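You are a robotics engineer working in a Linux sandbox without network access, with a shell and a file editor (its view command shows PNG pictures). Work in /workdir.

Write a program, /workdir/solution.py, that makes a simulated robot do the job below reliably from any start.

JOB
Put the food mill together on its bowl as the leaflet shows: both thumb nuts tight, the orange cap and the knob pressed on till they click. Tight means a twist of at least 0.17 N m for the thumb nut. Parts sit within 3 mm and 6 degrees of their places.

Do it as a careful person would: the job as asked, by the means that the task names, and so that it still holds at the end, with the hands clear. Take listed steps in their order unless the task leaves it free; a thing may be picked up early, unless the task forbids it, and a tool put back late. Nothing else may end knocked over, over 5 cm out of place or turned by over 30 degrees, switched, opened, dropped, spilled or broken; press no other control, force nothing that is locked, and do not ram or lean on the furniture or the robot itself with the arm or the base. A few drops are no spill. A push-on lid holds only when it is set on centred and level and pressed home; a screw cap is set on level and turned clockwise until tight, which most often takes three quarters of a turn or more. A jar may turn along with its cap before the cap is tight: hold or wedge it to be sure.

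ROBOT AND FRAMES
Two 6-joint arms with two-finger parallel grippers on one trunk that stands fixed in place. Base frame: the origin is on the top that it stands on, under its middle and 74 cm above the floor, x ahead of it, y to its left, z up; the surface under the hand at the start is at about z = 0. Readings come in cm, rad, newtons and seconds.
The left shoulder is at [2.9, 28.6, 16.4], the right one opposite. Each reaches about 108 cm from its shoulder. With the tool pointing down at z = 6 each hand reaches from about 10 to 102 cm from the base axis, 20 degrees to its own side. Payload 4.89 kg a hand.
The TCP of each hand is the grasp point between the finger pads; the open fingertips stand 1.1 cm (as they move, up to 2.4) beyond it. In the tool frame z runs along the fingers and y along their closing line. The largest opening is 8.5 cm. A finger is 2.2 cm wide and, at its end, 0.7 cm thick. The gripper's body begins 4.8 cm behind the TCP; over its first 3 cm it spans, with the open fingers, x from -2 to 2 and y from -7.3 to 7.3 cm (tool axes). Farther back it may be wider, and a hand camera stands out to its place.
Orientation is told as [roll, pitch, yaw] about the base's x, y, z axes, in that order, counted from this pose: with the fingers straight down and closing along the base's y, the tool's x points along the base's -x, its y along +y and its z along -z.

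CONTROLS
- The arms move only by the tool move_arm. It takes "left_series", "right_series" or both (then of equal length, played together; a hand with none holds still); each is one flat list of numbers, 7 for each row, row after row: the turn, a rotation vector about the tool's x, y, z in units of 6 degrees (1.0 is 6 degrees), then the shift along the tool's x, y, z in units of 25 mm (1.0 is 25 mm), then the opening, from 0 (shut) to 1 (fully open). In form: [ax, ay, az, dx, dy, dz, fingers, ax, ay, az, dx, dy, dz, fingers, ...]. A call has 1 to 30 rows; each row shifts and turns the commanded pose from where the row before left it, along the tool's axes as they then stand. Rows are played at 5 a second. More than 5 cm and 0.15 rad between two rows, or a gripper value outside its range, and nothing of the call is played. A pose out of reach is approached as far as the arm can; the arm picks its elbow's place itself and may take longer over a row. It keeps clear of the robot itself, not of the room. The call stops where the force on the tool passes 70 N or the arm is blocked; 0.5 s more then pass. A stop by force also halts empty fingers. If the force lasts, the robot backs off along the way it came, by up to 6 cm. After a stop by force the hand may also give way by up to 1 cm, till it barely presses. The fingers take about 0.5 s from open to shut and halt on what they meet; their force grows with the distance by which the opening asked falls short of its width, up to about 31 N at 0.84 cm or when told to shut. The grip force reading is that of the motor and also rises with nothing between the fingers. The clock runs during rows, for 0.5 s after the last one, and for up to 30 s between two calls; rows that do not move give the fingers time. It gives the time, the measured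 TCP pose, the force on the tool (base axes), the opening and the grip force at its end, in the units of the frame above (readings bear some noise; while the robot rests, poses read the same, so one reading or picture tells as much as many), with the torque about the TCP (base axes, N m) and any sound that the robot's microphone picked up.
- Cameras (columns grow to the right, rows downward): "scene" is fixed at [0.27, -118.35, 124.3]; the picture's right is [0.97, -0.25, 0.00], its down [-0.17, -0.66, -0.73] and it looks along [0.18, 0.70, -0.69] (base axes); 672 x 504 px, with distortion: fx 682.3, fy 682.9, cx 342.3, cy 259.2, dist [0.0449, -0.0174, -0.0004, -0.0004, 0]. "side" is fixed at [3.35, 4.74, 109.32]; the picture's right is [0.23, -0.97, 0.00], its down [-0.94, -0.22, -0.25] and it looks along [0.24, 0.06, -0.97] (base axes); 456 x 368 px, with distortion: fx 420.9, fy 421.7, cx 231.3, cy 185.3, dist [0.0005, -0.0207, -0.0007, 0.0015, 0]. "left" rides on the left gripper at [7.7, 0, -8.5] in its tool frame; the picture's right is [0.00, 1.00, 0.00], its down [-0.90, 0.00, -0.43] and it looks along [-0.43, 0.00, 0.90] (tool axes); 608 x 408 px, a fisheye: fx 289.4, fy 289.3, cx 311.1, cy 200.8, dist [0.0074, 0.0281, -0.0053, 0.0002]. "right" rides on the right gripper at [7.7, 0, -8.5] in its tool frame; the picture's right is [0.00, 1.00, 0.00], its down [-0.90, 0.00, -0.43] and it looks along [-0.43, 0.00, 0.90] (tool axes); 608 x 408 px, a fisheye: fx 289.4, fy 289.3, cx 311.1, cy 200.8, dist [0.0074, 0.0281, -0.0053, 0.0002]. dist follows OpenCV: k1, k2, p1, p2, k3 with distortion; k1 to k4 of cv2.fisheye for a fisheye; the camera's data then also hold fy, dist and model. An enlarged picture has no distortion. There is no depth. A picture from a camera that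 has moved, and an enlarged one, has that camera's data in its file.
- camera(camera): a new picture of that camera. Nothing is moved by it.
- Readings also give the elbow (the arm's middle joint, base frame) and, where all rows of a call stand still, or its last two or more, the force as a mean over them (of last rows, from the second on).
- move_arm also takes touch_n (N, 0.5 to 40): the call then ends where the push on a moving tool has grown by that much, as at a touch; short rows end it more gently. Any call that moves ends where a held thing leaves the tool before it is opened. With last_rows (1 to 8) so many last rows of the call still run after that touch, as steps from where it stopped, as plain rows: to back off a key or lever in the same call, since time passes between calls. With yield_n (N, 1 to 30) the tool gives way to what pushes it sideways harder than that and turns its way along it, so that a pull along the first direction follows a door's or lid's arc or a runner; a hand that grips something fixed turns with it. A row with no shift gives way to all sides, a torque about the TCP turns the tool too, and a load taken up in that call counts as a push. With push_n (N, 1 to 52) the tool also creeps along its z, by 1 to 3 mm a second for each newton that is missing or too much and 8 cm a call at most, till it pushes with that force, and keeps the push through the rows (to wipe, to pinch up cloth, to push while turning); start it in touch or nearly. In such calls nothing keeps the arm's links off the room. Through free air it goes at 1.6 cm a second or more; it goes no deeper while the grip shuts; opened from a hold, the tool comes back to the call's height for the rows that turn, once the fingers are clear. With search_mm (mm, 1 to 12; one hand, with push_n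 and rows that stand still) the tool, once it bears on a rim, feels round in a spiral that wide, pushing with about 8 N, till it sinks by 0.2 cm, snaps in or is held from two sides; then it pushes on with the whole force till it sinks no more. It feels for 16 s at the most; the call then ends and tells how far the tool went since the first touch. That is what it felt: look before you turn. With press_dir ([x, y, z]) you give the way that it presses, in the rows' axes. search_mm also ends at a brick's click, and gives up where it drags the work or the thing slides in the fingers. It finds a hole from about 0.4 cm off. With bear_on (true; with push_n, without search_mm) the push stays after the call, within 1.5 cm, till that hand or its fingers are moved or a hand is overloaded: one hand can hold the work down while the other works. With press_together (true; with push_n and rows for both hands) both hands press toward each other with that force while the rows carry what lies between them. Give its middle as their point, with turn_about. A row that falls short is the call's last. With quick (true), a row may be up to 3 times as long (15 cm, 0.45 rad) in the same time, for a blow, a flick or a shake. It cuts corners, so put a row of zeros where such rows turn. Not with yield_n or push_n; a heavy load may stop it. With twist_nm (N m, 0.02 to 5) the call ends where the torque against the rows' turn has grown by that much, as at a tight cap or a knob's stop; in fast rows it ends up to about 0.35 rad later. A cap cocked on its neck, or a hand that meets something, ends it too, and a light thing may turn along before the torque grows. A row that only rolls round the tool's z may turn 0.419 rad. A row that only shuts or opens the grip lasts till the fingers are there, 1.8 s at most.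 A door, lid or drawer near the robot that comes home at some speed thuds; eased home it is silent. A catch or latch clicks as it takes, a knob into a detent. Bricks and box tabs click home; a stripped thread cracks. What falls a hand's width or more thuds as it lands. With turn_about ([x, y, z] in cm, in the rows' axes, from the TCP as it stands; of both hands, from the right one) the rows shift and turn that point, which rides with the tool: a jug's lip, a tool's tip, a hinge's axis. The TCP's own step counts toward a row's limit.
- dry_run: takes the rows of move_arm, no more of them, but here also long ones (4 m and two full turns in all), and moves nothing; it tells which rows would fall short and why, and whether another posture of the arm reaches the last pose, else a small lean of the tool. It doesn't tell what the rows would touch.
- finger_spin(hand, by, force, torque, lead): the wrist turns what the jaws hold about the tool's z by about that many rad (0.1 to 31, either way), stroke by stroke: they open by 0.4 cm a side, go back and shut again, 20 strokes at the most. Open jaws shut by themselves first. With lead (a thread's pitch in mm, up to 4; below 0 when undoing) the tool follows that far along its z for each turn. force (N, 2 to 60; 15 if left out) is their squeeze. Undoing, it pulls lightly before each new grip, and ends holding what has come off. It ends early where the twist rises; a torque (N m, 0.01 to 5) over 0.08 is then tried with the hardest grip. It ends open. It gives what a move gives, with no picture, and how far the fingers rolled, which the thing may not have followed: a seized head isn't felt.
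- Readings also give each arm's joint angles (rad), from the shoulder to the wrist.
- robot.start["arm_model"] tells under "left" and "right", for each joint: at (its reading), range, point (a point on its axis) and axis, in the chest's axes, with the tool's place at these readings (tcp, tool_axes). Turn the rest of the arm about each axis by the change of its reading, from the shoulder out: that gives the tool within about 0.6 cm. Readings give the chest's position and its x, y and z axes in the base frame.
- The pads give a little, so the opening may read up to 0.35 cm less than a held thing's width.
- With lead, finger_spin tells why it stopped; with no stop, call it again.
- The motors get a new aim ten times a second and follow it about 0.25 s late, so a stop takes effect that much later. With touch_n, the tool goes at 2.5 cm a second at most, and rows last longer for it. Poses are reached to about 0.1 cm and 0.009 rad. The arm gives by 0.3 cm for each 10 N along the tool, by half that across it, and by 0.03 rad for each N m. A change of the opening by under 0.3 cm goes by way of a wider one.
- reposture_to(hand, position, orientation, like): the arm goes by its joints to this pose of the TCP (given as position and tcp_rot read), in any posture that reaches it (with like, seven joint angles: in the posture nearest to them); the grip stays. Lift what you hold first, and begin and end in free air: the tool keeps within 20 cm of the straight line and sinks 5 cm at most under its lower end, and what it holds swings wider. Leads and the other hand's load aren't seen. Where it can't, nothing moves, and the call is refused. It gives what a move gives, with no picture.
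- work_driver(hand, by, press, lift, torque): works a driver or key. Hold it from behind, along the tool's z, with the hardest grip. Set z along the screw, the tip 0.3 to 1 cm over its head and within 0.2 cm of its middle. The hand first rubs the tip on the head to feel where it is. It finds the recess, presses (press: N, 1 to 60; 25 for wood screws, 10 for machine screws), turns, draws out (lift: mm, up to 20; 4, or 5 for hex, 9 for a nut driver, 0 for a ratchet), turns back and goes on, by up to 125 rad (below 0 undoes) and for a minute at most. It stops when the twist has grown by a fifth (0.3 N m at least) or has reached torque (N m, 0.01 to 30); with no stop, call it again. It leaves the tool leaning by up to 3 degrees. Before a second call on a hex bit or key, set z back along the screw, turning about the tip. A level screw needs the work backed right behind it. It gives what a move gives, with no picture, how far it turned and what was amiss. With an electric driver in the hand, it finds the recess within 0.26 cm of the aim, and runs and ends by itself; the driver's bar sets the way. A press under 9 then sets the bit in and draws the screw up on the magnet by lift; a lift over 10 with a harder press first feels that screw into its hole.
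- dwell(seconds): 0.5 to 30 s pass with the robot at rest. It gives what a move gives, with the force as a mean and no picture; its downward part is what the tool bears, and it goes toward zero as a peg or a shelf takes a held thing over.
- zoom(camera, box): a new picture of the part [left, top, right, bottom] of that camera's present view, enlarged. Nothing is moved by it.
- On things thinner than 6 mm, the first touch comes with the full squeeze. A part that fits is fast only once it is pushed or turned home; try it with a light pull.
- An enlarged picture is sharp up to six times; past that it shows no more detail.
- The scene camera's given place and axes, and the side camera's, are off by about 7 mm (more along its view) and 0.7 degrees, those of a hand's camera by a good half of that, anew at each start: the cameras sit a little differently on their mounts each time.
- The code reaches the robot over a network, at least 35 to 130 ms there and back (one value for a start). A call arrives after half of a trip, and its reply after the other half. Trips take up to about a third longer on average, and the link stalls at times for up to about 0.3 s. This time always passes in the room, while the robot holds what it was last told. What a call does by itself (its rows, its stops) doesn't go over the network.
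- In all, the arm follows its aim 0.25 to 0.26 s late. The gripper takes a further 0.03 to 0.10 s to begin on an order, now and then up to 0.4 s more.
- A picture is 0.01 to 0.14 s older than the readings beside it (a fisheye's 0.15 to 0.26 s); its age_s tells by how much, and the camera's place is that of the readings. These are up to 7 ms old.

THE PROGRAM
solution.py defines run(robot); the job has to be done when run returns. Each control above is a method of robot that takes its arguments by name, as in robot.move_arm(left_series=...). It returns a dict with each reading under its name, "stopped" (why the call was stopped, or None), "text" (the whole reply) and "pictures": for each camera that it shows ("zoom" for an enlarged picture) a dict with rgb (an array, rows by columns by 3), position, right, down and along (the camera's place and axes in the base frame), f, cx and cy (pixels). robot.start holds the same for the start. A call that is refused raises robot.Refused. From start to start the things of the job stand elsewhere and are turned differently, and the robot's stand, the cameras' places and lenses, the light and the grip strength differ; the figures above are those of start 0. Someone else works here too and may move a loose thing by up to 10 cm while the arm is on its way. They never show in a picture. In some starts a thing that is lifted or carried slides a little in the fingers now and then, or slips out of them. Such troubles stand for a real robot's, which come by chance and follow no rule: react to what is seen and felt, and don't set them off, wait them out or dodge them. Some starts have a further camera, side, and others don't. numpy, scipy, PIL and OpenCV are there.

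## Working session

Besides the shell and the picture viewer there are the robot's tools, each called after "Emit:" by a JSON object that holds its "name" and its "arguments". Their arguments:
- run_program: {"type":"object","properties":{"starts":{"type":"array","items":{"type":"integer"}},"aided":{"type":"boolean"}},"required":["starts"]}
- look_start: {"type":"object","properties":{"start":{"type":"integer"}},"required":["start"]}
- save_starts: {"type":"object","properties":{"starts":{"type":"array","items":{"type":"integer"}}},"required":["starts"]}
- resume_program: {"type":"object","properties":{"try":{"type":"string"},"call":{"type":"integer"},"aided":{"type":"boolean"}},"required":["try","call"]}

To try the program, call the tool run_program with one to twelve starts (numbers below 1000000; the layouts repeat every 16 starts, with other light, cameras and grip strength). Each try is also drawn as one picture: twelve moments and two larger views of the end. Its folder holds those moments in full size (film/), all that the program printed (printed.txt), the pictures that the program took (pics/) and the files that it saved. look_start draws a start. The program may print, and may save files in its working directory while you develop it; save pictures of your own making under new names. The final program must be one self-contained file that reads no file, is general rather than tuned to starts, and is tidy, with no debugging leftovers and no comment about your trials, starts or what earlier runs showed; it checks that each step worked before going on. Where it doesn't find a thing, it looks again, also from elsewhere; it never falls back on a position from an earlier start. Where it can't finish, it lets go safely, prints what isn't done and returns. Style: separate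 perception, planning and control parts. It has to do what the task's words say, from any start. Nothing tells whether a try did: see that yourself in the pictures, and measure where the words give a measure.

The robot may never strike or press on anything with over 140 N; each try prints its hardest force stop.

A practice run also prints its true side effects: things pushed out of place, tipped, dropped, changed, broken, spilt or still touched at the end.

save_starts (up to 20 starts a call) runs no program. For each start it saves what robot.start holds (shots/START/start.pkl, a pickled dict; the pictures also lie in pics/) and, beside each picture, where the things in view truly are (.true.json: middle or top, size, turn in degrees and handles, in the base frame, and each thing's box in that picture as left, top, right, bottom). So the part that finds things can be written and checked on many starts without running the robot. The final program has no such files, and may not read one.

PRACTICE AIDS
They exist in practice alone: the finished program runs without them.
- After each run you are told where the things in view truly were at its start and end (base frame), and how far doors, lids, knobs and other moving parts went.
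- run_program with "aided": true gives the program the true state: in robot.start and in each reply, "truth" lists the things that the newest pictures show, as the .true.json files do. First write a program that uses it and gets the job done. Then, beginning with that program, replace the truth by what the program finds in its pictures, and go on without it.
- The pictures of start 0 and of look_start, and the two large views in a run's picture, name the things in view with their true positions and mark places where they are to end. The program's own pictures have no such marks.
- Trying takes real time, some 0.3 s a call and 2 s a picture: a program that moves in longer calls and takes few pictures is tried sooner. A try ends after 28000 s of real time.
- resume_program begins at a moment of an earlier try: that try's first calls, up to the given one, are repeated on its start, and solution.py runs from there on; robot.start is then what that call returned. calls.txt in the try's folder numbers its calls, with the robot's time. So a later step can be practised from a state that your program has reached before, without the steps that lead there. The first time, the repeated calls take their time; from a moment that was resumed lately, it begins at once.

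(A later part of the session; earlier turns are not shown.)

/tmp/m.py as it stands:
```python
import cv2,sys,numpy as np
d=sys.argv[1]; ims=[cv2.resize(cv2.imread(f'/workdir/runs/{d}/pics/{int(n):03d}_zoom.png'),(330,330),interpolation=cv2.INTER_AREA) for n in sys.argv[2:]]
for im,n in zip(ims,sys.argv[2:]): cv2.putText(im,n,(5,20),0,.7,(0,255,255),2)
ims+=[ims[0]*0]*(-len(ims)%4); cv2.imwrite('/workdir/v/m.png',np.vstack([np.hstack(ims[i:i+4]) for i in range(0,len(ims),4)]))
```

Emit:
{"name": "run_program", "arguments": {"starts": [111,112,113,114,115,116,117,118,119,120,121,122]}}

```text
start 111: the program ran to its end; ended at 1137 s after 561 calls; force stops 0; side effects: none; picture: runs/041_start111/film.png
truly, at the start (base frame, cm): puree bowl middle [23.4, 4.7, 3.5], turned -6.0 degrees; mill hopper middle [38.3, 46.1, 4.6], turned 104.0 degrees; sieve disc middle [34.6, 28.0, 1.7], turned -88.0 degrees; mill paddle middle [45.4, -12.2, 5.1], turned -177.0 degrees; spacer sleeve middle [36.2, -34.7, 1.8], turned -14.0 degrees; bridge bar middle [35.0, -18.0, 1.6], turned -90.0 degrees; mill crank middle [41.1, 12.0, 1.2], turned 160.0 degrees; thumb nut middle [29.3, 15.5, 0.8], turned 4.0 degrees; thumb nut middle [22.0, -22.2, 0.8], turned -30.0 degrees; shaft cap middle [43.7, 1.7, 0.8], turned -75.0 degrees; crank knob middle [39.5, -1.9, 1.7], turned -179.0 degrees; food mill leaflet middle [61.8, 4.4, 13.3], turned -91.0 degrees; hopper tray middle [38.3, 36.9, 0.6], turned -88.0 degrees; crank tray middle [38.0, -18.0, 1.2], turned -90.0 degrees
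truly, at the end (base frame, cm): puree bowl middle [23.4, 4.7, 3.5], turned -6.0 degrees; mill hopper middle [23.9, 8.0, 9.4], turned 170.0 degrees; sieve disc middle [23.4, 4.6, 6.9], turned -128.0 degrees; mill paddle middle [24.5, 4.4, 10.6], turned 170.0 degrees; spacer sleeve middle [23.3, 4.6, 10.4], turned 53.0 degrees; bridge bar middle [23.3, 4.6, 12.5], turned 170.0 degrees; mill crank middle [20.9, 5.0, 14.1], turned 170.0 degrees; thumb nut middle [15.7, 6.0, 13.6], turned -81.0 degrees; thumb nut middle [30.8, 3.3, 13.6], turned -85.0 degrees; shaft cap middle [23.3, 4.6, 15.1], turned -85.0 degrees; crank knob middle [18.6, 5.4, 15.6], turned 167.0 degrees; hopper tray middle [38.3, 36.9, 0.6], turned -88.0 degrees; crank tray middle [38.0, -18.0, 1.2], turned -90.0 degrees; folded yellow baby t-shirt middle [27.0, -65.5, 3.0], turned -89.0 degrees; folded yellow baby t-shirt middle [27.8, -65.2, 1.0], turned -91.0 degrees
The mill is assembled.

start 112: the program ran to its end; ended at 1149 s after 610 calls; force stops 0; side effects: none; picture: runs/041_start112/film.png
truly, at the start (base frame, cm): puree bowl middle [27.5, 8.9, 3.5], turned 100.0 degrees; mill hopper middle [42.8, 44.4, 4.6], turned 131.0 degrees; sieve disc middle [35.6, 24.8, 1.7], turned -90.0 degrees; mill paddle middle [12.3, -10.9, 4.7], turned 161.0 degrees; spacer sleeve middle [25.8, -35.4, 1.8], turned -9.0 degrees; bridge bar middle [35.0, -18.0, 1.6], turned -90.0 degrees; mill crank middle [42.7, 1.8, 1.2], turned -59.0 degrees; thumb nut middle [50.6, -18.3, 0.8], turned 64.0 degrees; thumb nut middle [44.4, 12.8, 0.8], turned -160.0 degrees; shaft cap middle [30.6, -34.2, 0.8], turned 89.0 degrees; crank knob middle [26.9, -2.2, 1.7], turned 168.0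 degrees; crank tray middle [38.0, -18.0, 1.2], turned -90.0 degrees; hopper tray middle [39.6, 33.7, 0.6], turned -90.0 degrees; food mill leaflet middle [62.5, 7.4, 13.3], turned -91.0 degrees
truly, at the end (base frame, cm): puree bowl middle [27.3, 8.8, 3.5], turned 101.0 degrees; mill hopper middle [27.8, 12.2, 9.4], turned 169.0 degrees; sieve disc middle [27.3, 8.7, 6.9], turned -131.0 degrees; mill paddle middle [28.5, 8.6, 10.6], turned 169.0 degrees; spacer sleeve middle [27.3, 8.8, 10.4], turned 55.0 degrees; bridge bar middle [27.2, 8.8, 12.5], turned 170.0 degrees; mill crank middle [25.0, 9.3, 14.1], turned 169.0 degrees; thumb nut middle [34.7, 7.4, 13.6], turned -91.0 degrees; thumb nut middle [19.6, 10.2, 13.6], turned 151.0 degrees; shaft cap middle [27.3, 8.8, 15.1], turned 123.0 degrees; crank knob middle [22.7, 9.7, 15.7], turned -143.0 degrees; hopper tray middle [39.6, 33.7, 0.6], turned -90.0 degrees; crank tray middle [38.0, -18.0, 1.2], turned -90.0 degrees; folded yellow baby t-shirt middle [27.0, -65.5, 3.0], turned -89.0 degrees; folded yellow baby t-shirt middle [27.8, -65.2, 1.0], turned -91.0 degrees
orange cap: the orange cap is no longer where it was
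orange cap: it cannot be made out in the fingers
The mill is assembled.

start 113: the program ran to its end; ended at 1008 s after 513 calls; force stops 0; side effects: none; picture: runs/041_start113/film.png
truly, at the start (base frame, cm): puree bowl middle [22.8, 7.1, 3.5], turned -18.0 degrees; mill hopper middle [37.1, 39.5, 4.6], turned -95.0 degrees; sieve disc middle [32.4, 25.9, 1.7], turned -95.0 degrees; mill paddle middle [46.0, -32.5, 5.1], turned 11.0 degrees; spacer sleeve middle [40.4, -24.1, 2.2], turned -68.0 degrees; bridge bar middle [35.0, -23.0, 1.6], turned -90.0 degrees; mill crank middle [42.7, 4.0, 1.2], turned 179.0 degrees; thumb nut middle [20.5, -24.6, 0.8], turned 101.0 degrees; thumb nut middle [22.8, -10.4, 0.8], turned 26.0 degrees; shaft cap middle [47.3, -9.4, 0.8], turned -148.0 degrees; crank knob middle [19.5, -32.5, 1.7], turned -109.0 degrees; food mill leaflet middle [61.9, 1.5, 13.3], turned -92.0 degrees; crank tray middle [38.0, -23.0, 1.2], turned -90.0 degrees; hopper tray middle [37.1, 34.3, 0.6], turned -95.0 degrees
truly, at the end (base frame, cm): puree bowl middle [22.9, 7.1, 3.5], turned -18.0 degrees; mill hopper middle [24.3, 10.3, 9.4], turned 157.0 degrees; sieve disc middle [23.1, 7.1, 6.9], turned -133.0 degrees; mill paddle middle [24.1, 6.6, 10.6], turned 155.0 degrees; spacer sleeve middle [23.0, 7.0, 10.4], turned -19.0 degrees; bridge bar middle [23.0, 7.2, 12.5], turned 158.0 degrees; mill crank middle [20.8, 8.1, 14.1], turned 155.0 degrees; thumb nut middle [30.1, 4.2, 13.6], turned 97.0 degrees; thumb nut middle [15.9, 10.1, 13.6], turned 30.0 degrees; shaft cap middle [22.9, 7.1, 15.2], turned 158.0 degrees; crank knob middle [18.7, 9.1, 15.6], turned -87.0 degrees; hopper tray middle [37.1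, 34.3, 0.6], turned -95.0 degrees; crank tray middle [38.0, -23.0, 1.2], turned -90.0 degrees; folded yellow baby t-shirt middle [27.0, -70.5, 3.0], turned -89.0 degrees; folded yellow baby t-shirt middle [27.8, -70.2, 1.0], turned -91.0 degrees
The mill is assembled.

start 114: the program ran to its end; ended at 1090 s after 519 calls; force stops 0; side effects: none; picture: runs/041_start114/film.png
truly, at the start (base frame, cm): puree bowl middle [30.5, 14.9, 3.5], turned -179.0 degrees; mill hopper middle [43.3, 51.5, 4.6], turned 159.0 degrees; sieve disc middle [35.6, 32.4, 1.7], turned -89.0 degrees; mill paddle middle [44.5, 1.1, 4.9], turned 95.0 degrees; spacer sleeve middle [41.5, -9.0, 2.2], turned -119.0 degrees; bridge bar middle [35.0, -13.0, 1.6], turned -90.0 degrees; mill crank middle [15.5, -0.5, 1.2], turned 171.0 degrees; thumb nut middle [45.9, 14.6, 0.8], turned 2.0 degrees; thumb nut middle [23.4, -3.5, 0.8], turned 180.0 degrees; shaft cap middle [25.5, -20.8, 0.8], turned 180.0 degrees; crank knob middle [50.3, -19.1, 1.7], turned -99.0 degrees; food mill leaflet middle [62.2, 7.8, 13.3], turned -90.0 degrees; crank tray middle [38.0, -13.0, 1.2], turned -90.0 degrees; hopper tray middle [39.5, 41.3, 0.6], turned -89.0 degrees
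truly, at the end (base frame, cm): puree bowl middle [30.4, 15.0, 3.5], turned -178.0 degrees; mill hopper middle [29.1, 11.8, 9.4], turned -19.0 degrees; sieve disc middle [30.3, 15.1, 6.9], turned -108.0 degrees; mill paddle middle [29.2, 15.5, 10.6], turned -21.0 degrees; spacer sleeve middle [30.3, 15.1, 10.4], turned -126.0 degrees; bridge bar middle [30.3, 15.1, 12.5], turned -19.0 degrees; mill crank middle [32.5, 14.3, 14.1], turned -21.0 degrees; thumb nut middle [37.5, 12.5, 13.6], turned 5.0 degrees; thumb nut middle [23.0, 17.6, 13.6], turned -176.0 degrees; shaft cap middle [30.3, 15.1, 15.2], turned -124.0 degrees; crank knob middle [34.7, 13.4, 15.7], turned -58.0 degrees; hopper tray middle [39.5, 41.3, 0.6], turned -89.0 degrees; folded yellow baby t-shirt middle [27.0, -60.5, 3.0], turned -89.0 degrees; folded yellow baby t-shirt middle [27.8, -60.2, 1.0], turned -91.0 degrees; crank tray middle [38.0, -13.0, 1.2], turned -90.0 degrees; yellow baby t-shirt middle [6.2, -62.8, 3.1]
The mill is assembled.

start 115: the program ran to its end; ended at 1004 s after 498 calls; force stops 0; side effects: none; picture: runs/041_start115/film.png
truly, at the start (base frame, cm): puree bowl middle [27.5, 8.0, 3.5], turned -18.0 degrees; mill hopper middle [38.4, 44.4, 4.6], turned -95.0 degrees; sieve disc middle [33.5, 30.8, 1.7], turned -95.0 degrees; mill paddle middle [42.8, 7.5, 4.7], turned -51.0 degrees; spacer sleeve middle [43.9, -26.8, 2.2], turned -76.0 degrees; bridge bar middle [35.0, -18.0, 1.6], turned -90.0 degrees; mill crank middle [50.0, -20.0, 1.7], turned 5.0 degrees; thumb nut middle [12.7, -12.9, 0.8], turned -19.0 degrees; thumb nut middle [40.0, -9.3, 1.2], turned -119.0 degrees; shaft cap middle [47.3, -34.7, 0.8], turned -160.0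 degrees; crank knob middle [22.7, -14.6, 1.7], turned -10.0 degrees; food mill leaflet middle [62.5, 7.4, 13.3], turned -91.0 degrees; crank tray middle [38.0, -18.0, 1.2], turned -90.0 degrees; hopper tray middle [38.3, 39.2, 0.6], turned -95.0 degrees
truly, at the end (base frame, cm): puree bowl middle [27.9, 8.0, 3.5], turned -17.0 degrees; mill hopper middle [28.5, 11.3, 9.4], turned 172.0 degrees; sieve disc middle [28.2, 7.9, 6.9], turned -133.0 degrees; mill paddle middle [29.3, 7.7, 10.6], turned 172.0 degrees; spacer sleeve middle [28.1, 7.9, 10.4], turned -24.0 degrees; bridge bar middle [28.0, 7.9, 12.5], turned 172.0 degrees; mill crank middle [25.7, 8.3, 14.1], turned 171.0 degrees; thumb nut middle [20.4, 9.0, 13.6], turned -35.0 degrees; thumb nut middle [35.7, 6.9, 13.6], turned -102.0 degrees; shaft cap middle [28.1, 7.9, 15.1], turned -95.0 degrees; crank knob middle [23.4, 8.6, 15.7], turned 12.0 degrees; hopper tray middle [38.3, 39.2, 0.6], turned -95.0 degrees; crank tray middle [38.0, -18.0, 1.2], turned -90.0 degrees; folded yellow baby t-shirt middle [27.0, -65.5, 3.0], turned -89.0 degrees; folded yellow baby t-shirt middle [27.8, -65.2, 1.0], turned -91.0 degrees
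The mill is assembled.

start 116: the program ran to its end; ended at 1065 s after 532 calls; force stops 0; side effects: none; picture: runs/041_start116/film.png
truly, at the start (base frame, cm): puree bowl middle [22.7, 10.1, 3.5], turned -87.0 degrees; mill hopper middle [37.8, 48.0, 4.6], turned -98.0 degrees; sieve disc middle [32.2, 34.6, 1.7], turned -98.0 degrees; mill paddle middle [17.3, -4.8, 4.7], turned -131.0 degrees; spacer sleeve middle [57.9, -13.0, 1.8], turned -19.0 degrees; bridge bar middle [35.0, -13.0, 1.6], turned -90.0 degrees; mill crank middle [21.5, -20.2, 1.2], turned 76.0 degrees; thumb nut middle [38.4, 18.6, 0.8], turned -91.0 degrees; thumb nut middle [28.6, 22.4, 0.8], turned 151.0 degrees; shaft cap middle [32.7, 8.8, 0.8], turned -154.0 degrees; crank knob middle [44.4, 10.3, 1.7], turned 40.0 degrees; crank tray middle [38.0, -13.0, 1.2], turned -90.0 degrees; food mill leaflet middle [62.7, 14.0, 13.3], turned -88.0 degrees; hopper tray middle [37.4, 42.8, 0.6], turned -98.0 degrees
truly, at the end (base frame, cm): puree bowl middle [22.6, 10.1, 3.5], turned -87.0 degrees; mill hopper middle [23.3, 6.7, 9.4], turned 11.0 degrees; sieve disc middle [22.6, 10.1, 6.9], turned -147.0 degrees; mill paddle middle [21.5, 9.9, 10.6], turned 10.0 degrees; spacer sleeve middle [22.6, 10.1, 10.4], turned 21.0 degrees; bridge bar middle [22.7, 10.0, 12.5], turned 11.0 degrees; mill crank middle [25.0, 10.5, 14.1], turned 10.0 degrees; thumb nut middle [30.2, 11.5, 13.6], turned -128.0 degrees; thumb nut middle [15.1, 8.5, 13.6], turned 153.0 degrees; shaft cap middle [22.6, 10.0, 15.2], turned 157.0 degrees; crank knob middle [27.3, 10.9, 15.6], turned 36.0 degrees; hopper tray middle [37.4, 42.8, 0.6], turned -98.0 degrees; folded yellow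 baby t-shirt middle [27.0, -60.5, 3.0], turned -89.0 degrees; folded yellow baby t-shirt middle [27.8, -60.2, 1.0], turned -91.0 degrees; crank tray middle [38.0, -13.0, 1.2], turned -90.0 degrees; yellow baby t-shirt middle [6.2, -62.8, 3.1]
The mill is assembled.

start 117: the program ran to its end; ended at 1311 s after 740 calls; force stops 0; side effects: none; picture: runs/041_start117/film.png
truly, at the start (base frame, cm): puree bowl middle [22.4, 6.4, 3.5], turned 47.0 degrees; mill hopper middle [37.8, 41.7, 4.6], turned -90.0 degrees; sieve disc middle [34.4, 27.7, 1.7], turned -90.0 degrees; mill paddle middle [42.1, -32.1, 4.7], turned -166.0 degrees; spacer sleeve middle [43.7, -9.1, 2.2], turned 15.0 degrees; bridge bar middle [35.0, -18.0, 1.6], turned -90.0 degrees; mill crank middle [42.5, 13.5, 1.2], turned 157.0 degrees; thumb nut middle [21.0, -10.1, 0.8], turned 154.0 degrees; thumb nut middle [40.8, -14.1, 1.2], turned -28.0 degrees; shaft cap middle [22.7, -27.8, 0.8], turned -17.0 degrees; crank knob middle [30.7, -35.2, 1.7], turned -82.0 degrees; crank tray middle [38.0, -18.0, 1.2], turned -90.0 degrees; food mill leaflet middle [62.7, 7.0, 13.3], turned -91.0 degrees; hopper tray middle [38.3, 36.5, 0.6], turned -90.0 degrees
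truly, at the end (base frame, cm): puree bowl middle [22.4, 6.3, 3.5], turned 47.0 degrees; mill hopper middle [23.2, 9.6, 9.4], turned 167.0 degrees; sieve disc middle [22.6, 6.2, 6.9], turned -133.0 degrees; mill paddle middle [23.7, 6.1, 10.6], turned 170.0 degrees; spacer sleeve middle [22.5, 6.3, 10.4], turned 51.0 degrees; bridge bar middle [22.4, 6.3, 12.5], turned 166.0 degrees; mill crank middle [20.1, 6.6, 14.1], turned 171.0 degrees; thumb nut middle [15.0, 8.0, 13.6], turned 108.0 degrees; thumb nut middle [29.9, 4.4, 13.6], turned -15.0 degrees; shaft cap middle [22.5, 6.3, 15.1], turned 42.0 degrees; crank knob middle [17.9, 7.0, 15.7], turned -114.0 degrees; hopper tray middle [38.3, 36.5, 0.6], turned -90.0 degrees; crank tray middle [38.0, -18.0, 1.2], turned -90.0 degrees; folded yellow baby t-shirt middle [27.0, -65.5, 3.0], turned -89.0 degrees; folded yellow baby t-shirt middle [27.8, -65.2, 1.0], turned -91.0 degrees
bridge bar: the bridge bar slipped out of the fingers
bridge bar: the bridge bar slipped out of the fingers
knob: the knob is no longer where it was
knob: the knob is no longer where it was
knob: the knob is no longer where it was
The mill is assembled.

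start 118: the program ran to its end; ended at 1056 s after 547 calls; force stops 0; side effects: none; picture: runs/041_start118/film.png
truly, at the start (base frame, cm): puree bowl middle [37.8, 5.6, 3.5], turned -121.0 degrees; mill hopper middle [38.4, 38.1, 4.6], turned -90.0 degrees; sieve disc middle [34.8, 24.1, 1.7], turned -90.0 degrees; mill paddle middle [18.8, -22.6, 4.7], turned 143.0 degrees; spacer sleeve middle [40.0, -20.4, 2.2], turned 62.0 degrees; bridge bar middle [35.0, -23.0, 1.6], turned -90.0 degrees; mill crank middle [57.5, -25.7, 1.2], turned 174.0 degrees; thumb nut middle [25.9, 8.1, 0.8], turned -58.0 degrees; thumb nut middle [30.2, -7.5, 0.8], turned 39.0 degrees; shaft cap middle [36.3, -37.1, 0.8], turned 140.0 degrees; crank knob middle [30.9, -40.3, 1.7], turned 57.0 degrees; food mill leaflet middle [62.2, 6.8, 13.3], turned -89.0 degrees; crank tray middle [38.0, -23.0, 1.2], turned -90.0 degrees; hopper tray middle [38.8, 32.9, 0.6], turned -90.0 degrees
truly, at the end (base frame, cm): puree bowl middle [37.8, 5.5, 3.5], turned -121.0 degrees; mill hopper middle [38.9, 8.7, 9.4], turned 160.0 degrees; sieve disc middle [37.6, 5.4, 6.9], turned -111.0 degrees; mill paddle middle [38.8, 5.0, 10.6], turned 159.0 degrees; spacer sleeve middle [37.6, 5.4, 10.4], turned 85.0 degrees; bridge bar middle [37.7, 5.4, 12.5], turned 160.0 degrees; mill crank middle [35.5, 6.3, 14.1], turned 159.0 degrees; thumb nut middle [44.9, 2.8, 13.6], turned -99.0 degrees; thumb nut middle [30.5, 8.1, 13.6], turned 5.0 degrees; shaft cap middle [37.7, 5.4, 15.2], turned -90.0 degrees; crank knob middle [33.3, 7.1, 15.7], turned 126.0 degrees; hopper tray middle [38.8, 32.9, 0.6], turned -90.0 degrees; crank tray middle [38.0, -23.0, 1.2], turned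 -90.0 degrees; folded yellow baby t-shirt middle [27.0, -70.5, 3.0], turned -89.0 degrees; folded yellow baby t-shirt middle [27.8, -70.2, 1.0], turned -91.0 degrees
The mill is assembled.

start 119: the program ran to its end; ended at 986 s after 528 calls; force stops 0; side effects: none; picture: runs/041_start119/film.png
truly, at the start (base frame, cm): puree bowl middle [27.0, 4.3, 3.5], turned -131.0 degrees; mill hopper middle [35.6, 42.7, 4.6], turned 154.0 degrees; sieve disc middle [33.8, 23.0, 1.7], turned -85.0 degrees; mill paddle middle [42.5, -16.3, 5.1], turned -90.0 degrees; spacer sleeve middle [51.9, -24.7, 1.8], turned 16.0 degrees; bridge bar middle [35.0, -23.0, 1.6], turned -90.0 degrees; mill crank middle [29.4, -40.4, 1.2], turned -32.0 degrees; thumb nut middle [19.7, -19.6, 0.8], turned 85.0 degrees; thumb nut middle [21.8, -9.4, 0.8], turned -140.0 degrees; shaft cap middle [23.5, -20.2, 0.8], turned -3.0 degrees; crank knob middle [40.1, -4.2, 1.7], turned 157.0 degrees; food mill leaflet middle [62.5, 2.1, 13.3], turned -91.0 degrees; crank tray middle [38.0, -23.0, 1.2], turned -90.0 degrees; hopper tray middle [37.0, 32.1, 0.6], turned -85.0 degrees
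truly, at the end (base frame, cm): puree bowl middle [27.1, 4.2, 3.5], turned -131.0 degrees; mill hopper middle [27.0, 7.6, 9.4], turned 180.0 degrees; sieve disc middle [27.1, 4.1, 6.9], turned -115.0 degrees; mill paddle middle [28.2, 4.1, 10.6], turned 177.0 degrees; spacer sleeve middle [27.0, 4.1, 10.4], turned 58.0 degrees; bridge bar middle [26.9, 4.2, 12.5], turned 179.0 degrees; mill crank middle [24.6, 4.3, 14.1], turned 177.0 degrees; thumb nut middle [19.3, 4.2, 13.6], turned 88.0 degrees; thumb nut middle [34.7, 4.1, 13.6], turned 168.0 degrees; shaft cap middle [26.9, 4.2, 15.2], turned 11.0 degrees; crank knob middle [22.2, 4.4, 15.6], turned 158.0 degrees; hopper tray middle [37.0, 32.1, 0.6], turned -85.0 degrees; crank tray middle [38.0, -23.0, 1.2], turned -90.0 degrees; folded yellow baby t-shirt middle [27.0, -70.5, 3.0], turned -89.0 degrees; folded yellow baby t-shirt middle [27.8, -70.2, 1.0], turned -91.0 degrees
The mill is assembled.

start 120: the program ran to its end; ended at 1321 s after 699 calls; force stops 0; side effects: none; picture: runs/041_start120/film.png
truly, at the start (base frame, cm): puree bowl middle [28.7, 13.7, 3.5], turned 146.0 degrees; mill hopper middle [33.3, 46.2, 4.6], turned -93.0 degrees; sieve disc middle [28.8, 32.5, 1.7], turned -93.0 degrees; mill paddle middle [41.7, -7.5, 5.1], turned 177.0 degrees; spacer sleeve middle [42.4, 6.4, 1.8], turned 47.0 degrees; bridge bar middle [30.0, -13.0, 1.6], turned -90.0 degrees; mill crank middle [16.7, -1.1, 1.2], turned -55.0 degrees; thumb nut middle [15.8, -13.1, 0.8], turned 127.0 degrees; thumb nut middle [45.3, -17.0, 0.8], turned -124.0 degrees; shaft cap middle [39.6, -19.7, 1.2], turned -58.0 degrees; crank knob middle [41.4, 14.5, 1.7], turned 135.0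 degrees; food mill leaflet middle [57.6, 10.9, 13.3], turned -90.0 degrees; crank tray middle [33.0, -13.0, 1.2], turned -90.0 degrees; hopper tray middle [33.4, 41.0, 0.6], turned -93.0 degrees
truly, at the end (base frame, cm): puree bowl middle [28.8, 14.0, 3.5], turned 147.0 degrees; mill hopper middle [28.9, 10.6, 9.4], turned 2.0 degrees; sieve disc middle [28.7, 14.1, 6.9], turned -136.0 degrees; mill paddle middle [27.5, 14.1, 10.6], turned 2.0 degrees; spacer sleeve middle [28.7, 14.1, 10.4], turned 50.0 degrees; bridge bar middle [28.8, 14.0, 12.5], turned 1.0 degrees; mill crank middle [31.2, 14.2, 14.1], turned 2.0 degrees; thumb nut middle [36.5, 14.2, 13.6], turned -93.0 degrees; thumb nut middle [21.1, 13.8, 13.6], turned -176.0 degrees; shaft cap middle [28.8, 14.1, 15.2], turned -25.0 degrees; crank knob middle [33.5, 14.3, 15.6], turned -160.0 degrees; hopper tray middle [33.4, 41.0, 0.6], turned -93.0 degrees; folded yellow baby t-shirt middle [22.0, -60.5, 3.0], turned -89.0 degrees; folded yellow baby t-shirt middle [22.8, -60.2, 1.0], turned -91.0 degrees; crank tray middle [33.0, -13.0, 1.2], turned -90.0 degrees
thumb nut: the thumb nut is no longer where it was
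orange cap: the orange cap is no longer where it was
The mill is assembled.

start 121: the program ran to its end; ended at 1204 s after 602 calls; force stops 0; side effects: none; picture: runs/041_start121/film.png
truly, at the start (base frame, cm): puree bowl middle [26.2, 9.6, 3.5], turned -165.0 degrees; mill hopper middle [26.6, 39.1, 4.6], turned -90.0 degrees; sieve disc middle [23.1, 25.1, 1.7], turned -90.0 degrees; mill paddle middle [14.4, -16.4, 4.8], turned 166.0 degrees; spacer sleeve middle [27.5, -2.2, 1.8], turned 0.0 degrees; bridge bar middle [25.0, -18.0, 1.6], turned -90.0 degrees; mill crank middle [28.1, -35.4, 1.2], turned -173.0 degrees; thumb nut middle [33.7, -18.2, 1.2], turned 24.0 degrees; thumb nut middle [16.5, -1.7, 0.8], turned 58.0 degrees; shaft cap middle [34.3, -23.9, 1.2], turned 54.0 degrees; crank knob middle [15.3, -28.1, 1.7], turned 169.0 degrees; food mill leaflet middle [52.4, 3.1, 13.3], turned -88.0 degrees; crank tray middle [28.0, -18.0, 1.2], turned -90.0 degrees
truly, at the end (base frame, cm): puree bowl middle [26.3, 9.7, 3.5], turned -165.0 degrees; mill hopper middle [27.6, 6.7, 9.4], turned 25.0 degrees; sieve disc middle [26.1, 9.7, 6.9], turned -116.0 degrees; mill paddle middle [25.1, 9.3, 10.6], turned 25.0 degrees; spacer sleeve middle [26.2, 9.8, 10.4], turned 11.0 degrees; bridge bar middle [26.2, 9.9, 12.5], turned 26.0 degrees; mill crank middle [28.3, 10.8, 14.1], turned 25.0 degrees; thumb nut middle [19.2, 6.5, 13.6], turned 28.0 degrees; thumb nut middle [33.2, 13.1, 13.6], turned 65.0 degrees; shaft cap middle [26.2, 9.9, 15.2], turned 79.0 degrees; crank knob middle [30.5, 11.9, 15.6], turned -16.0 degrees; hopper tray middle [27.0, 33.9, 0.6], turned -90.0 degrees; crank tray middle [28.0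, -18.0, 1.2], turned -90.0 degrees; folded yellow baby t-shirt middle [17.0, -65.5, 3.0], turned -89.0 degrees; folded yellow baby t-shirt middle [17.8, -65.2, 1.0], turned -91.0 degrees
thumb nut: the thumb nut is no longer where it was
The mill is assembled.

start 122: the program ran to its end; ended at 1044 s after 554 calls; force stops 0; side effects: none; picture: runs/041_start122/film.png
truly, at the start (base frame, cm): puree bowl middle [23.7, 8.4, 3.5], turned -129.0 degrees; mill hopper middle [38.3, 40.1, 4.6], turned -88.0 degrees; sieve disc middle [35.2, 26.0, 1.7], turned -88.0 degrees; mill paddle middle [45.7, 1.8, 4.7], turned -173.0 degrees; spacer sleeve middle [48.4, 12.2, 1.8], turned -37.0 degrees; bridge bar middle [35.0, -18.0, 1.6], turned -90.0 degrees; mill crank middle [19.0, -24.0, 1.2], turned -118.0 degrees; thumb nut middle [25.8, -14.8, 0.8], turned -19.0 degrees; thumb nut middle [24.5, -3.1, 0.8], turned -9.0 degrees; shaft cap middle [45.4, -8.4, 1.2], turned -38.0 degrees; crank knob middle [20.5, -30.5, 1.7], turned 175.0 degrees; food mill leaflet middle [62.9, 15.2, 13.3], turned -90.0 degrees; crank tray middle [38.0, -18.0, 1.2], turned -90.0 degrees; hopper tray middle [38.9, 35.0, 0.6], turned -88.0 degrees
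truly, at the end (base frame, cm): puree bowl middle [23.7, 8.5, 3.5], turned -129.0 degrees; mill hopper middle [24.9, 11.7, 9.4], turned 159.0 degrees; sieve disc middle [23.8, 8.4, 6.9], turned -120.0 degrees; mill paddle middle [24.9, 8.0, 10.6], turned 159.0 degrees; spacer sleeve middle [23.8, 8.5, 10.4], turned -55.0 degrees; bridge bar middle [23.8, 8.4, 12.5], turned 158.0 degrees; mill crank middle [21.6, 9.3, 14.1], turned 159.0 degrees; thumb nut middle [30.9, 5.7, 13.6], turned 0.0 degrees; thumb nut middle [16.5, 11.2, 13.6], turned -39.0 degrees; shaft cap middle [23.9, 8.4, 15.1], turned -59.0 degrees; crank knob middle [19.5, 10.1, 15.7], turned 168.0 degrees; hopper tray middle [38.9, 35.0, 0.6], turned -88.0 degrees; crank tray middle [38.0, -18.0, 1.2], turned -90.0 degrees; folded yellow baby t-shirt middle [27.0, -65.5, 3.0], turned -89.0 degrees; folded yellow baby t-shirt middle [27.8, -65.2, 1.0], turned -91.0 degrees
The mill is assembled.
```

```bash
cd /workdir; python3 - <<'E'
import cv2,glob,numpy as np
ims=[]
for s in range(111,123):
    fs=sorted(glob.glob(f'runs/041_start{s}/pics/*_zoom.png'),key=lambda f:int(f.split('/')[-1].split('_')[0]))
    im=cv2.resize(cv2.imread(fs[-5]),(340,340),interpolation=cv2.INTER_AREA); cv2.putText(im,str(s),(5,20),0,.7,(0,255,255),2); ims.append(im)
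cv2.imwrite('v/ends041.png',np.vstack([np.hstack(ims[i:i+4]) for i in range(0,12,4)]))
E
for s in 112 117; do echo; echo == $s; ls runs/041_start$s/pics | grep png | sed 's/_zoom.png//' | tail -n +60 | tr '\n' ' '; done
```

```text
== 112
218 228 229 232 233 237 240 244 251 255 262 264 265 282 283 286 287 290 293 298 304 307 314 316 335 336 339 340 343 344 348 352 358 365 369 373 379 382 388 390 409 410 413 414 417 420 424 431 434 440 442 443 455 456 459 460 464 465 468 472 476 479 480 483 484 488 491 492 495 496 500 504 507 508 511 515 521 524 533 536 537 540 541 545 548 549 552 553 557 560 563 566 570 577 580 582 583 601 602 605 606 609 610 613 617 623 627 629 630 639 640 643 644 647 648 649 650 651 654 655 656 657 658 
== 117
221 223 224 234 235 238 239 242 243 247 251 257 262 274 277 278 281 282 286 289 290 294 295 299 302 306 307 310 314 324 327 328 331 332 336 339 340 343 344 349 352 355 356 359 363 370 374 380 382 383 400 401 404 405 409 412 416 422 425 432 434 453 454 457 458 461 462 465 470 476 479 485 487 505 506 509 510 513 516 520 527 531 537 539 540 552 553 556 557 560 564 568 574 577 579 580 601 602 606 607 610 613 617 621 624 625 628 629 633 636 637 640 641 645 648 652 655 659 663 666 667 670 671 675 678 679 682 683 687 690 693 697 701 705 708 709 712 713 717 720 721 724 725 730 733 736 739 744 750 753 755 756 773 774 777 778 781 782 783 784 785 788 789 790 791 792 
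```

View /workdir/v/ends041.png

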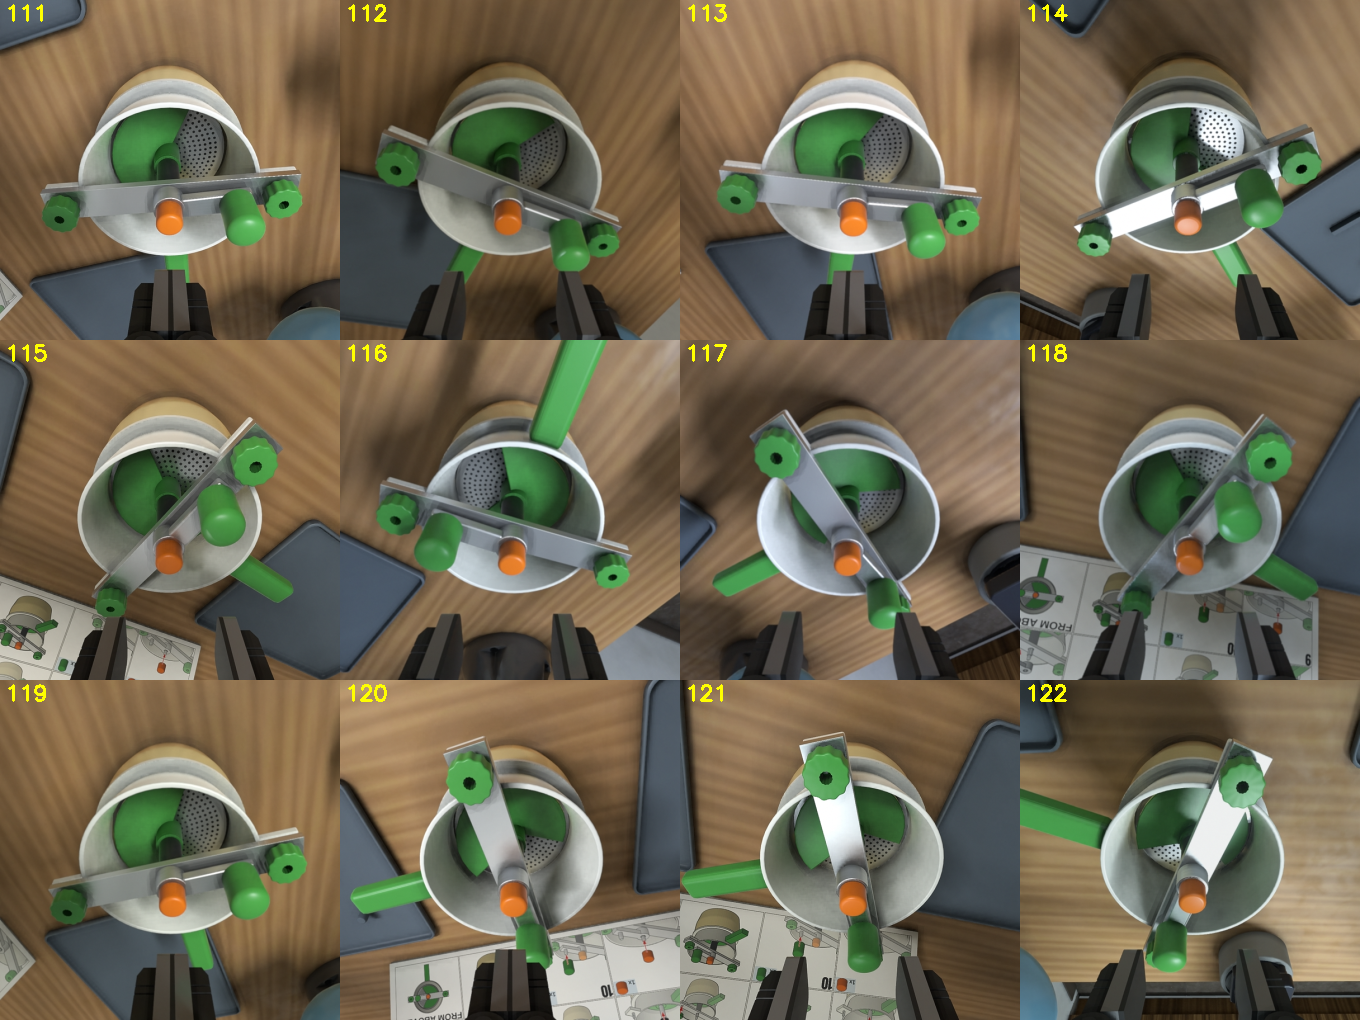

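```bash
cd /workdir; python3 /tmp/m.py 041_start117 257 262 289 310 314 339 363 370 610 613 617 652 655 659 693 697 701 736 739 744; cp v/m.png v/m117.png; python3 /tmp/m.py 041_start112 468 472 504 511 515 521 524 563; cp v/m.png v/m112.png
```

```text
(no output)
```

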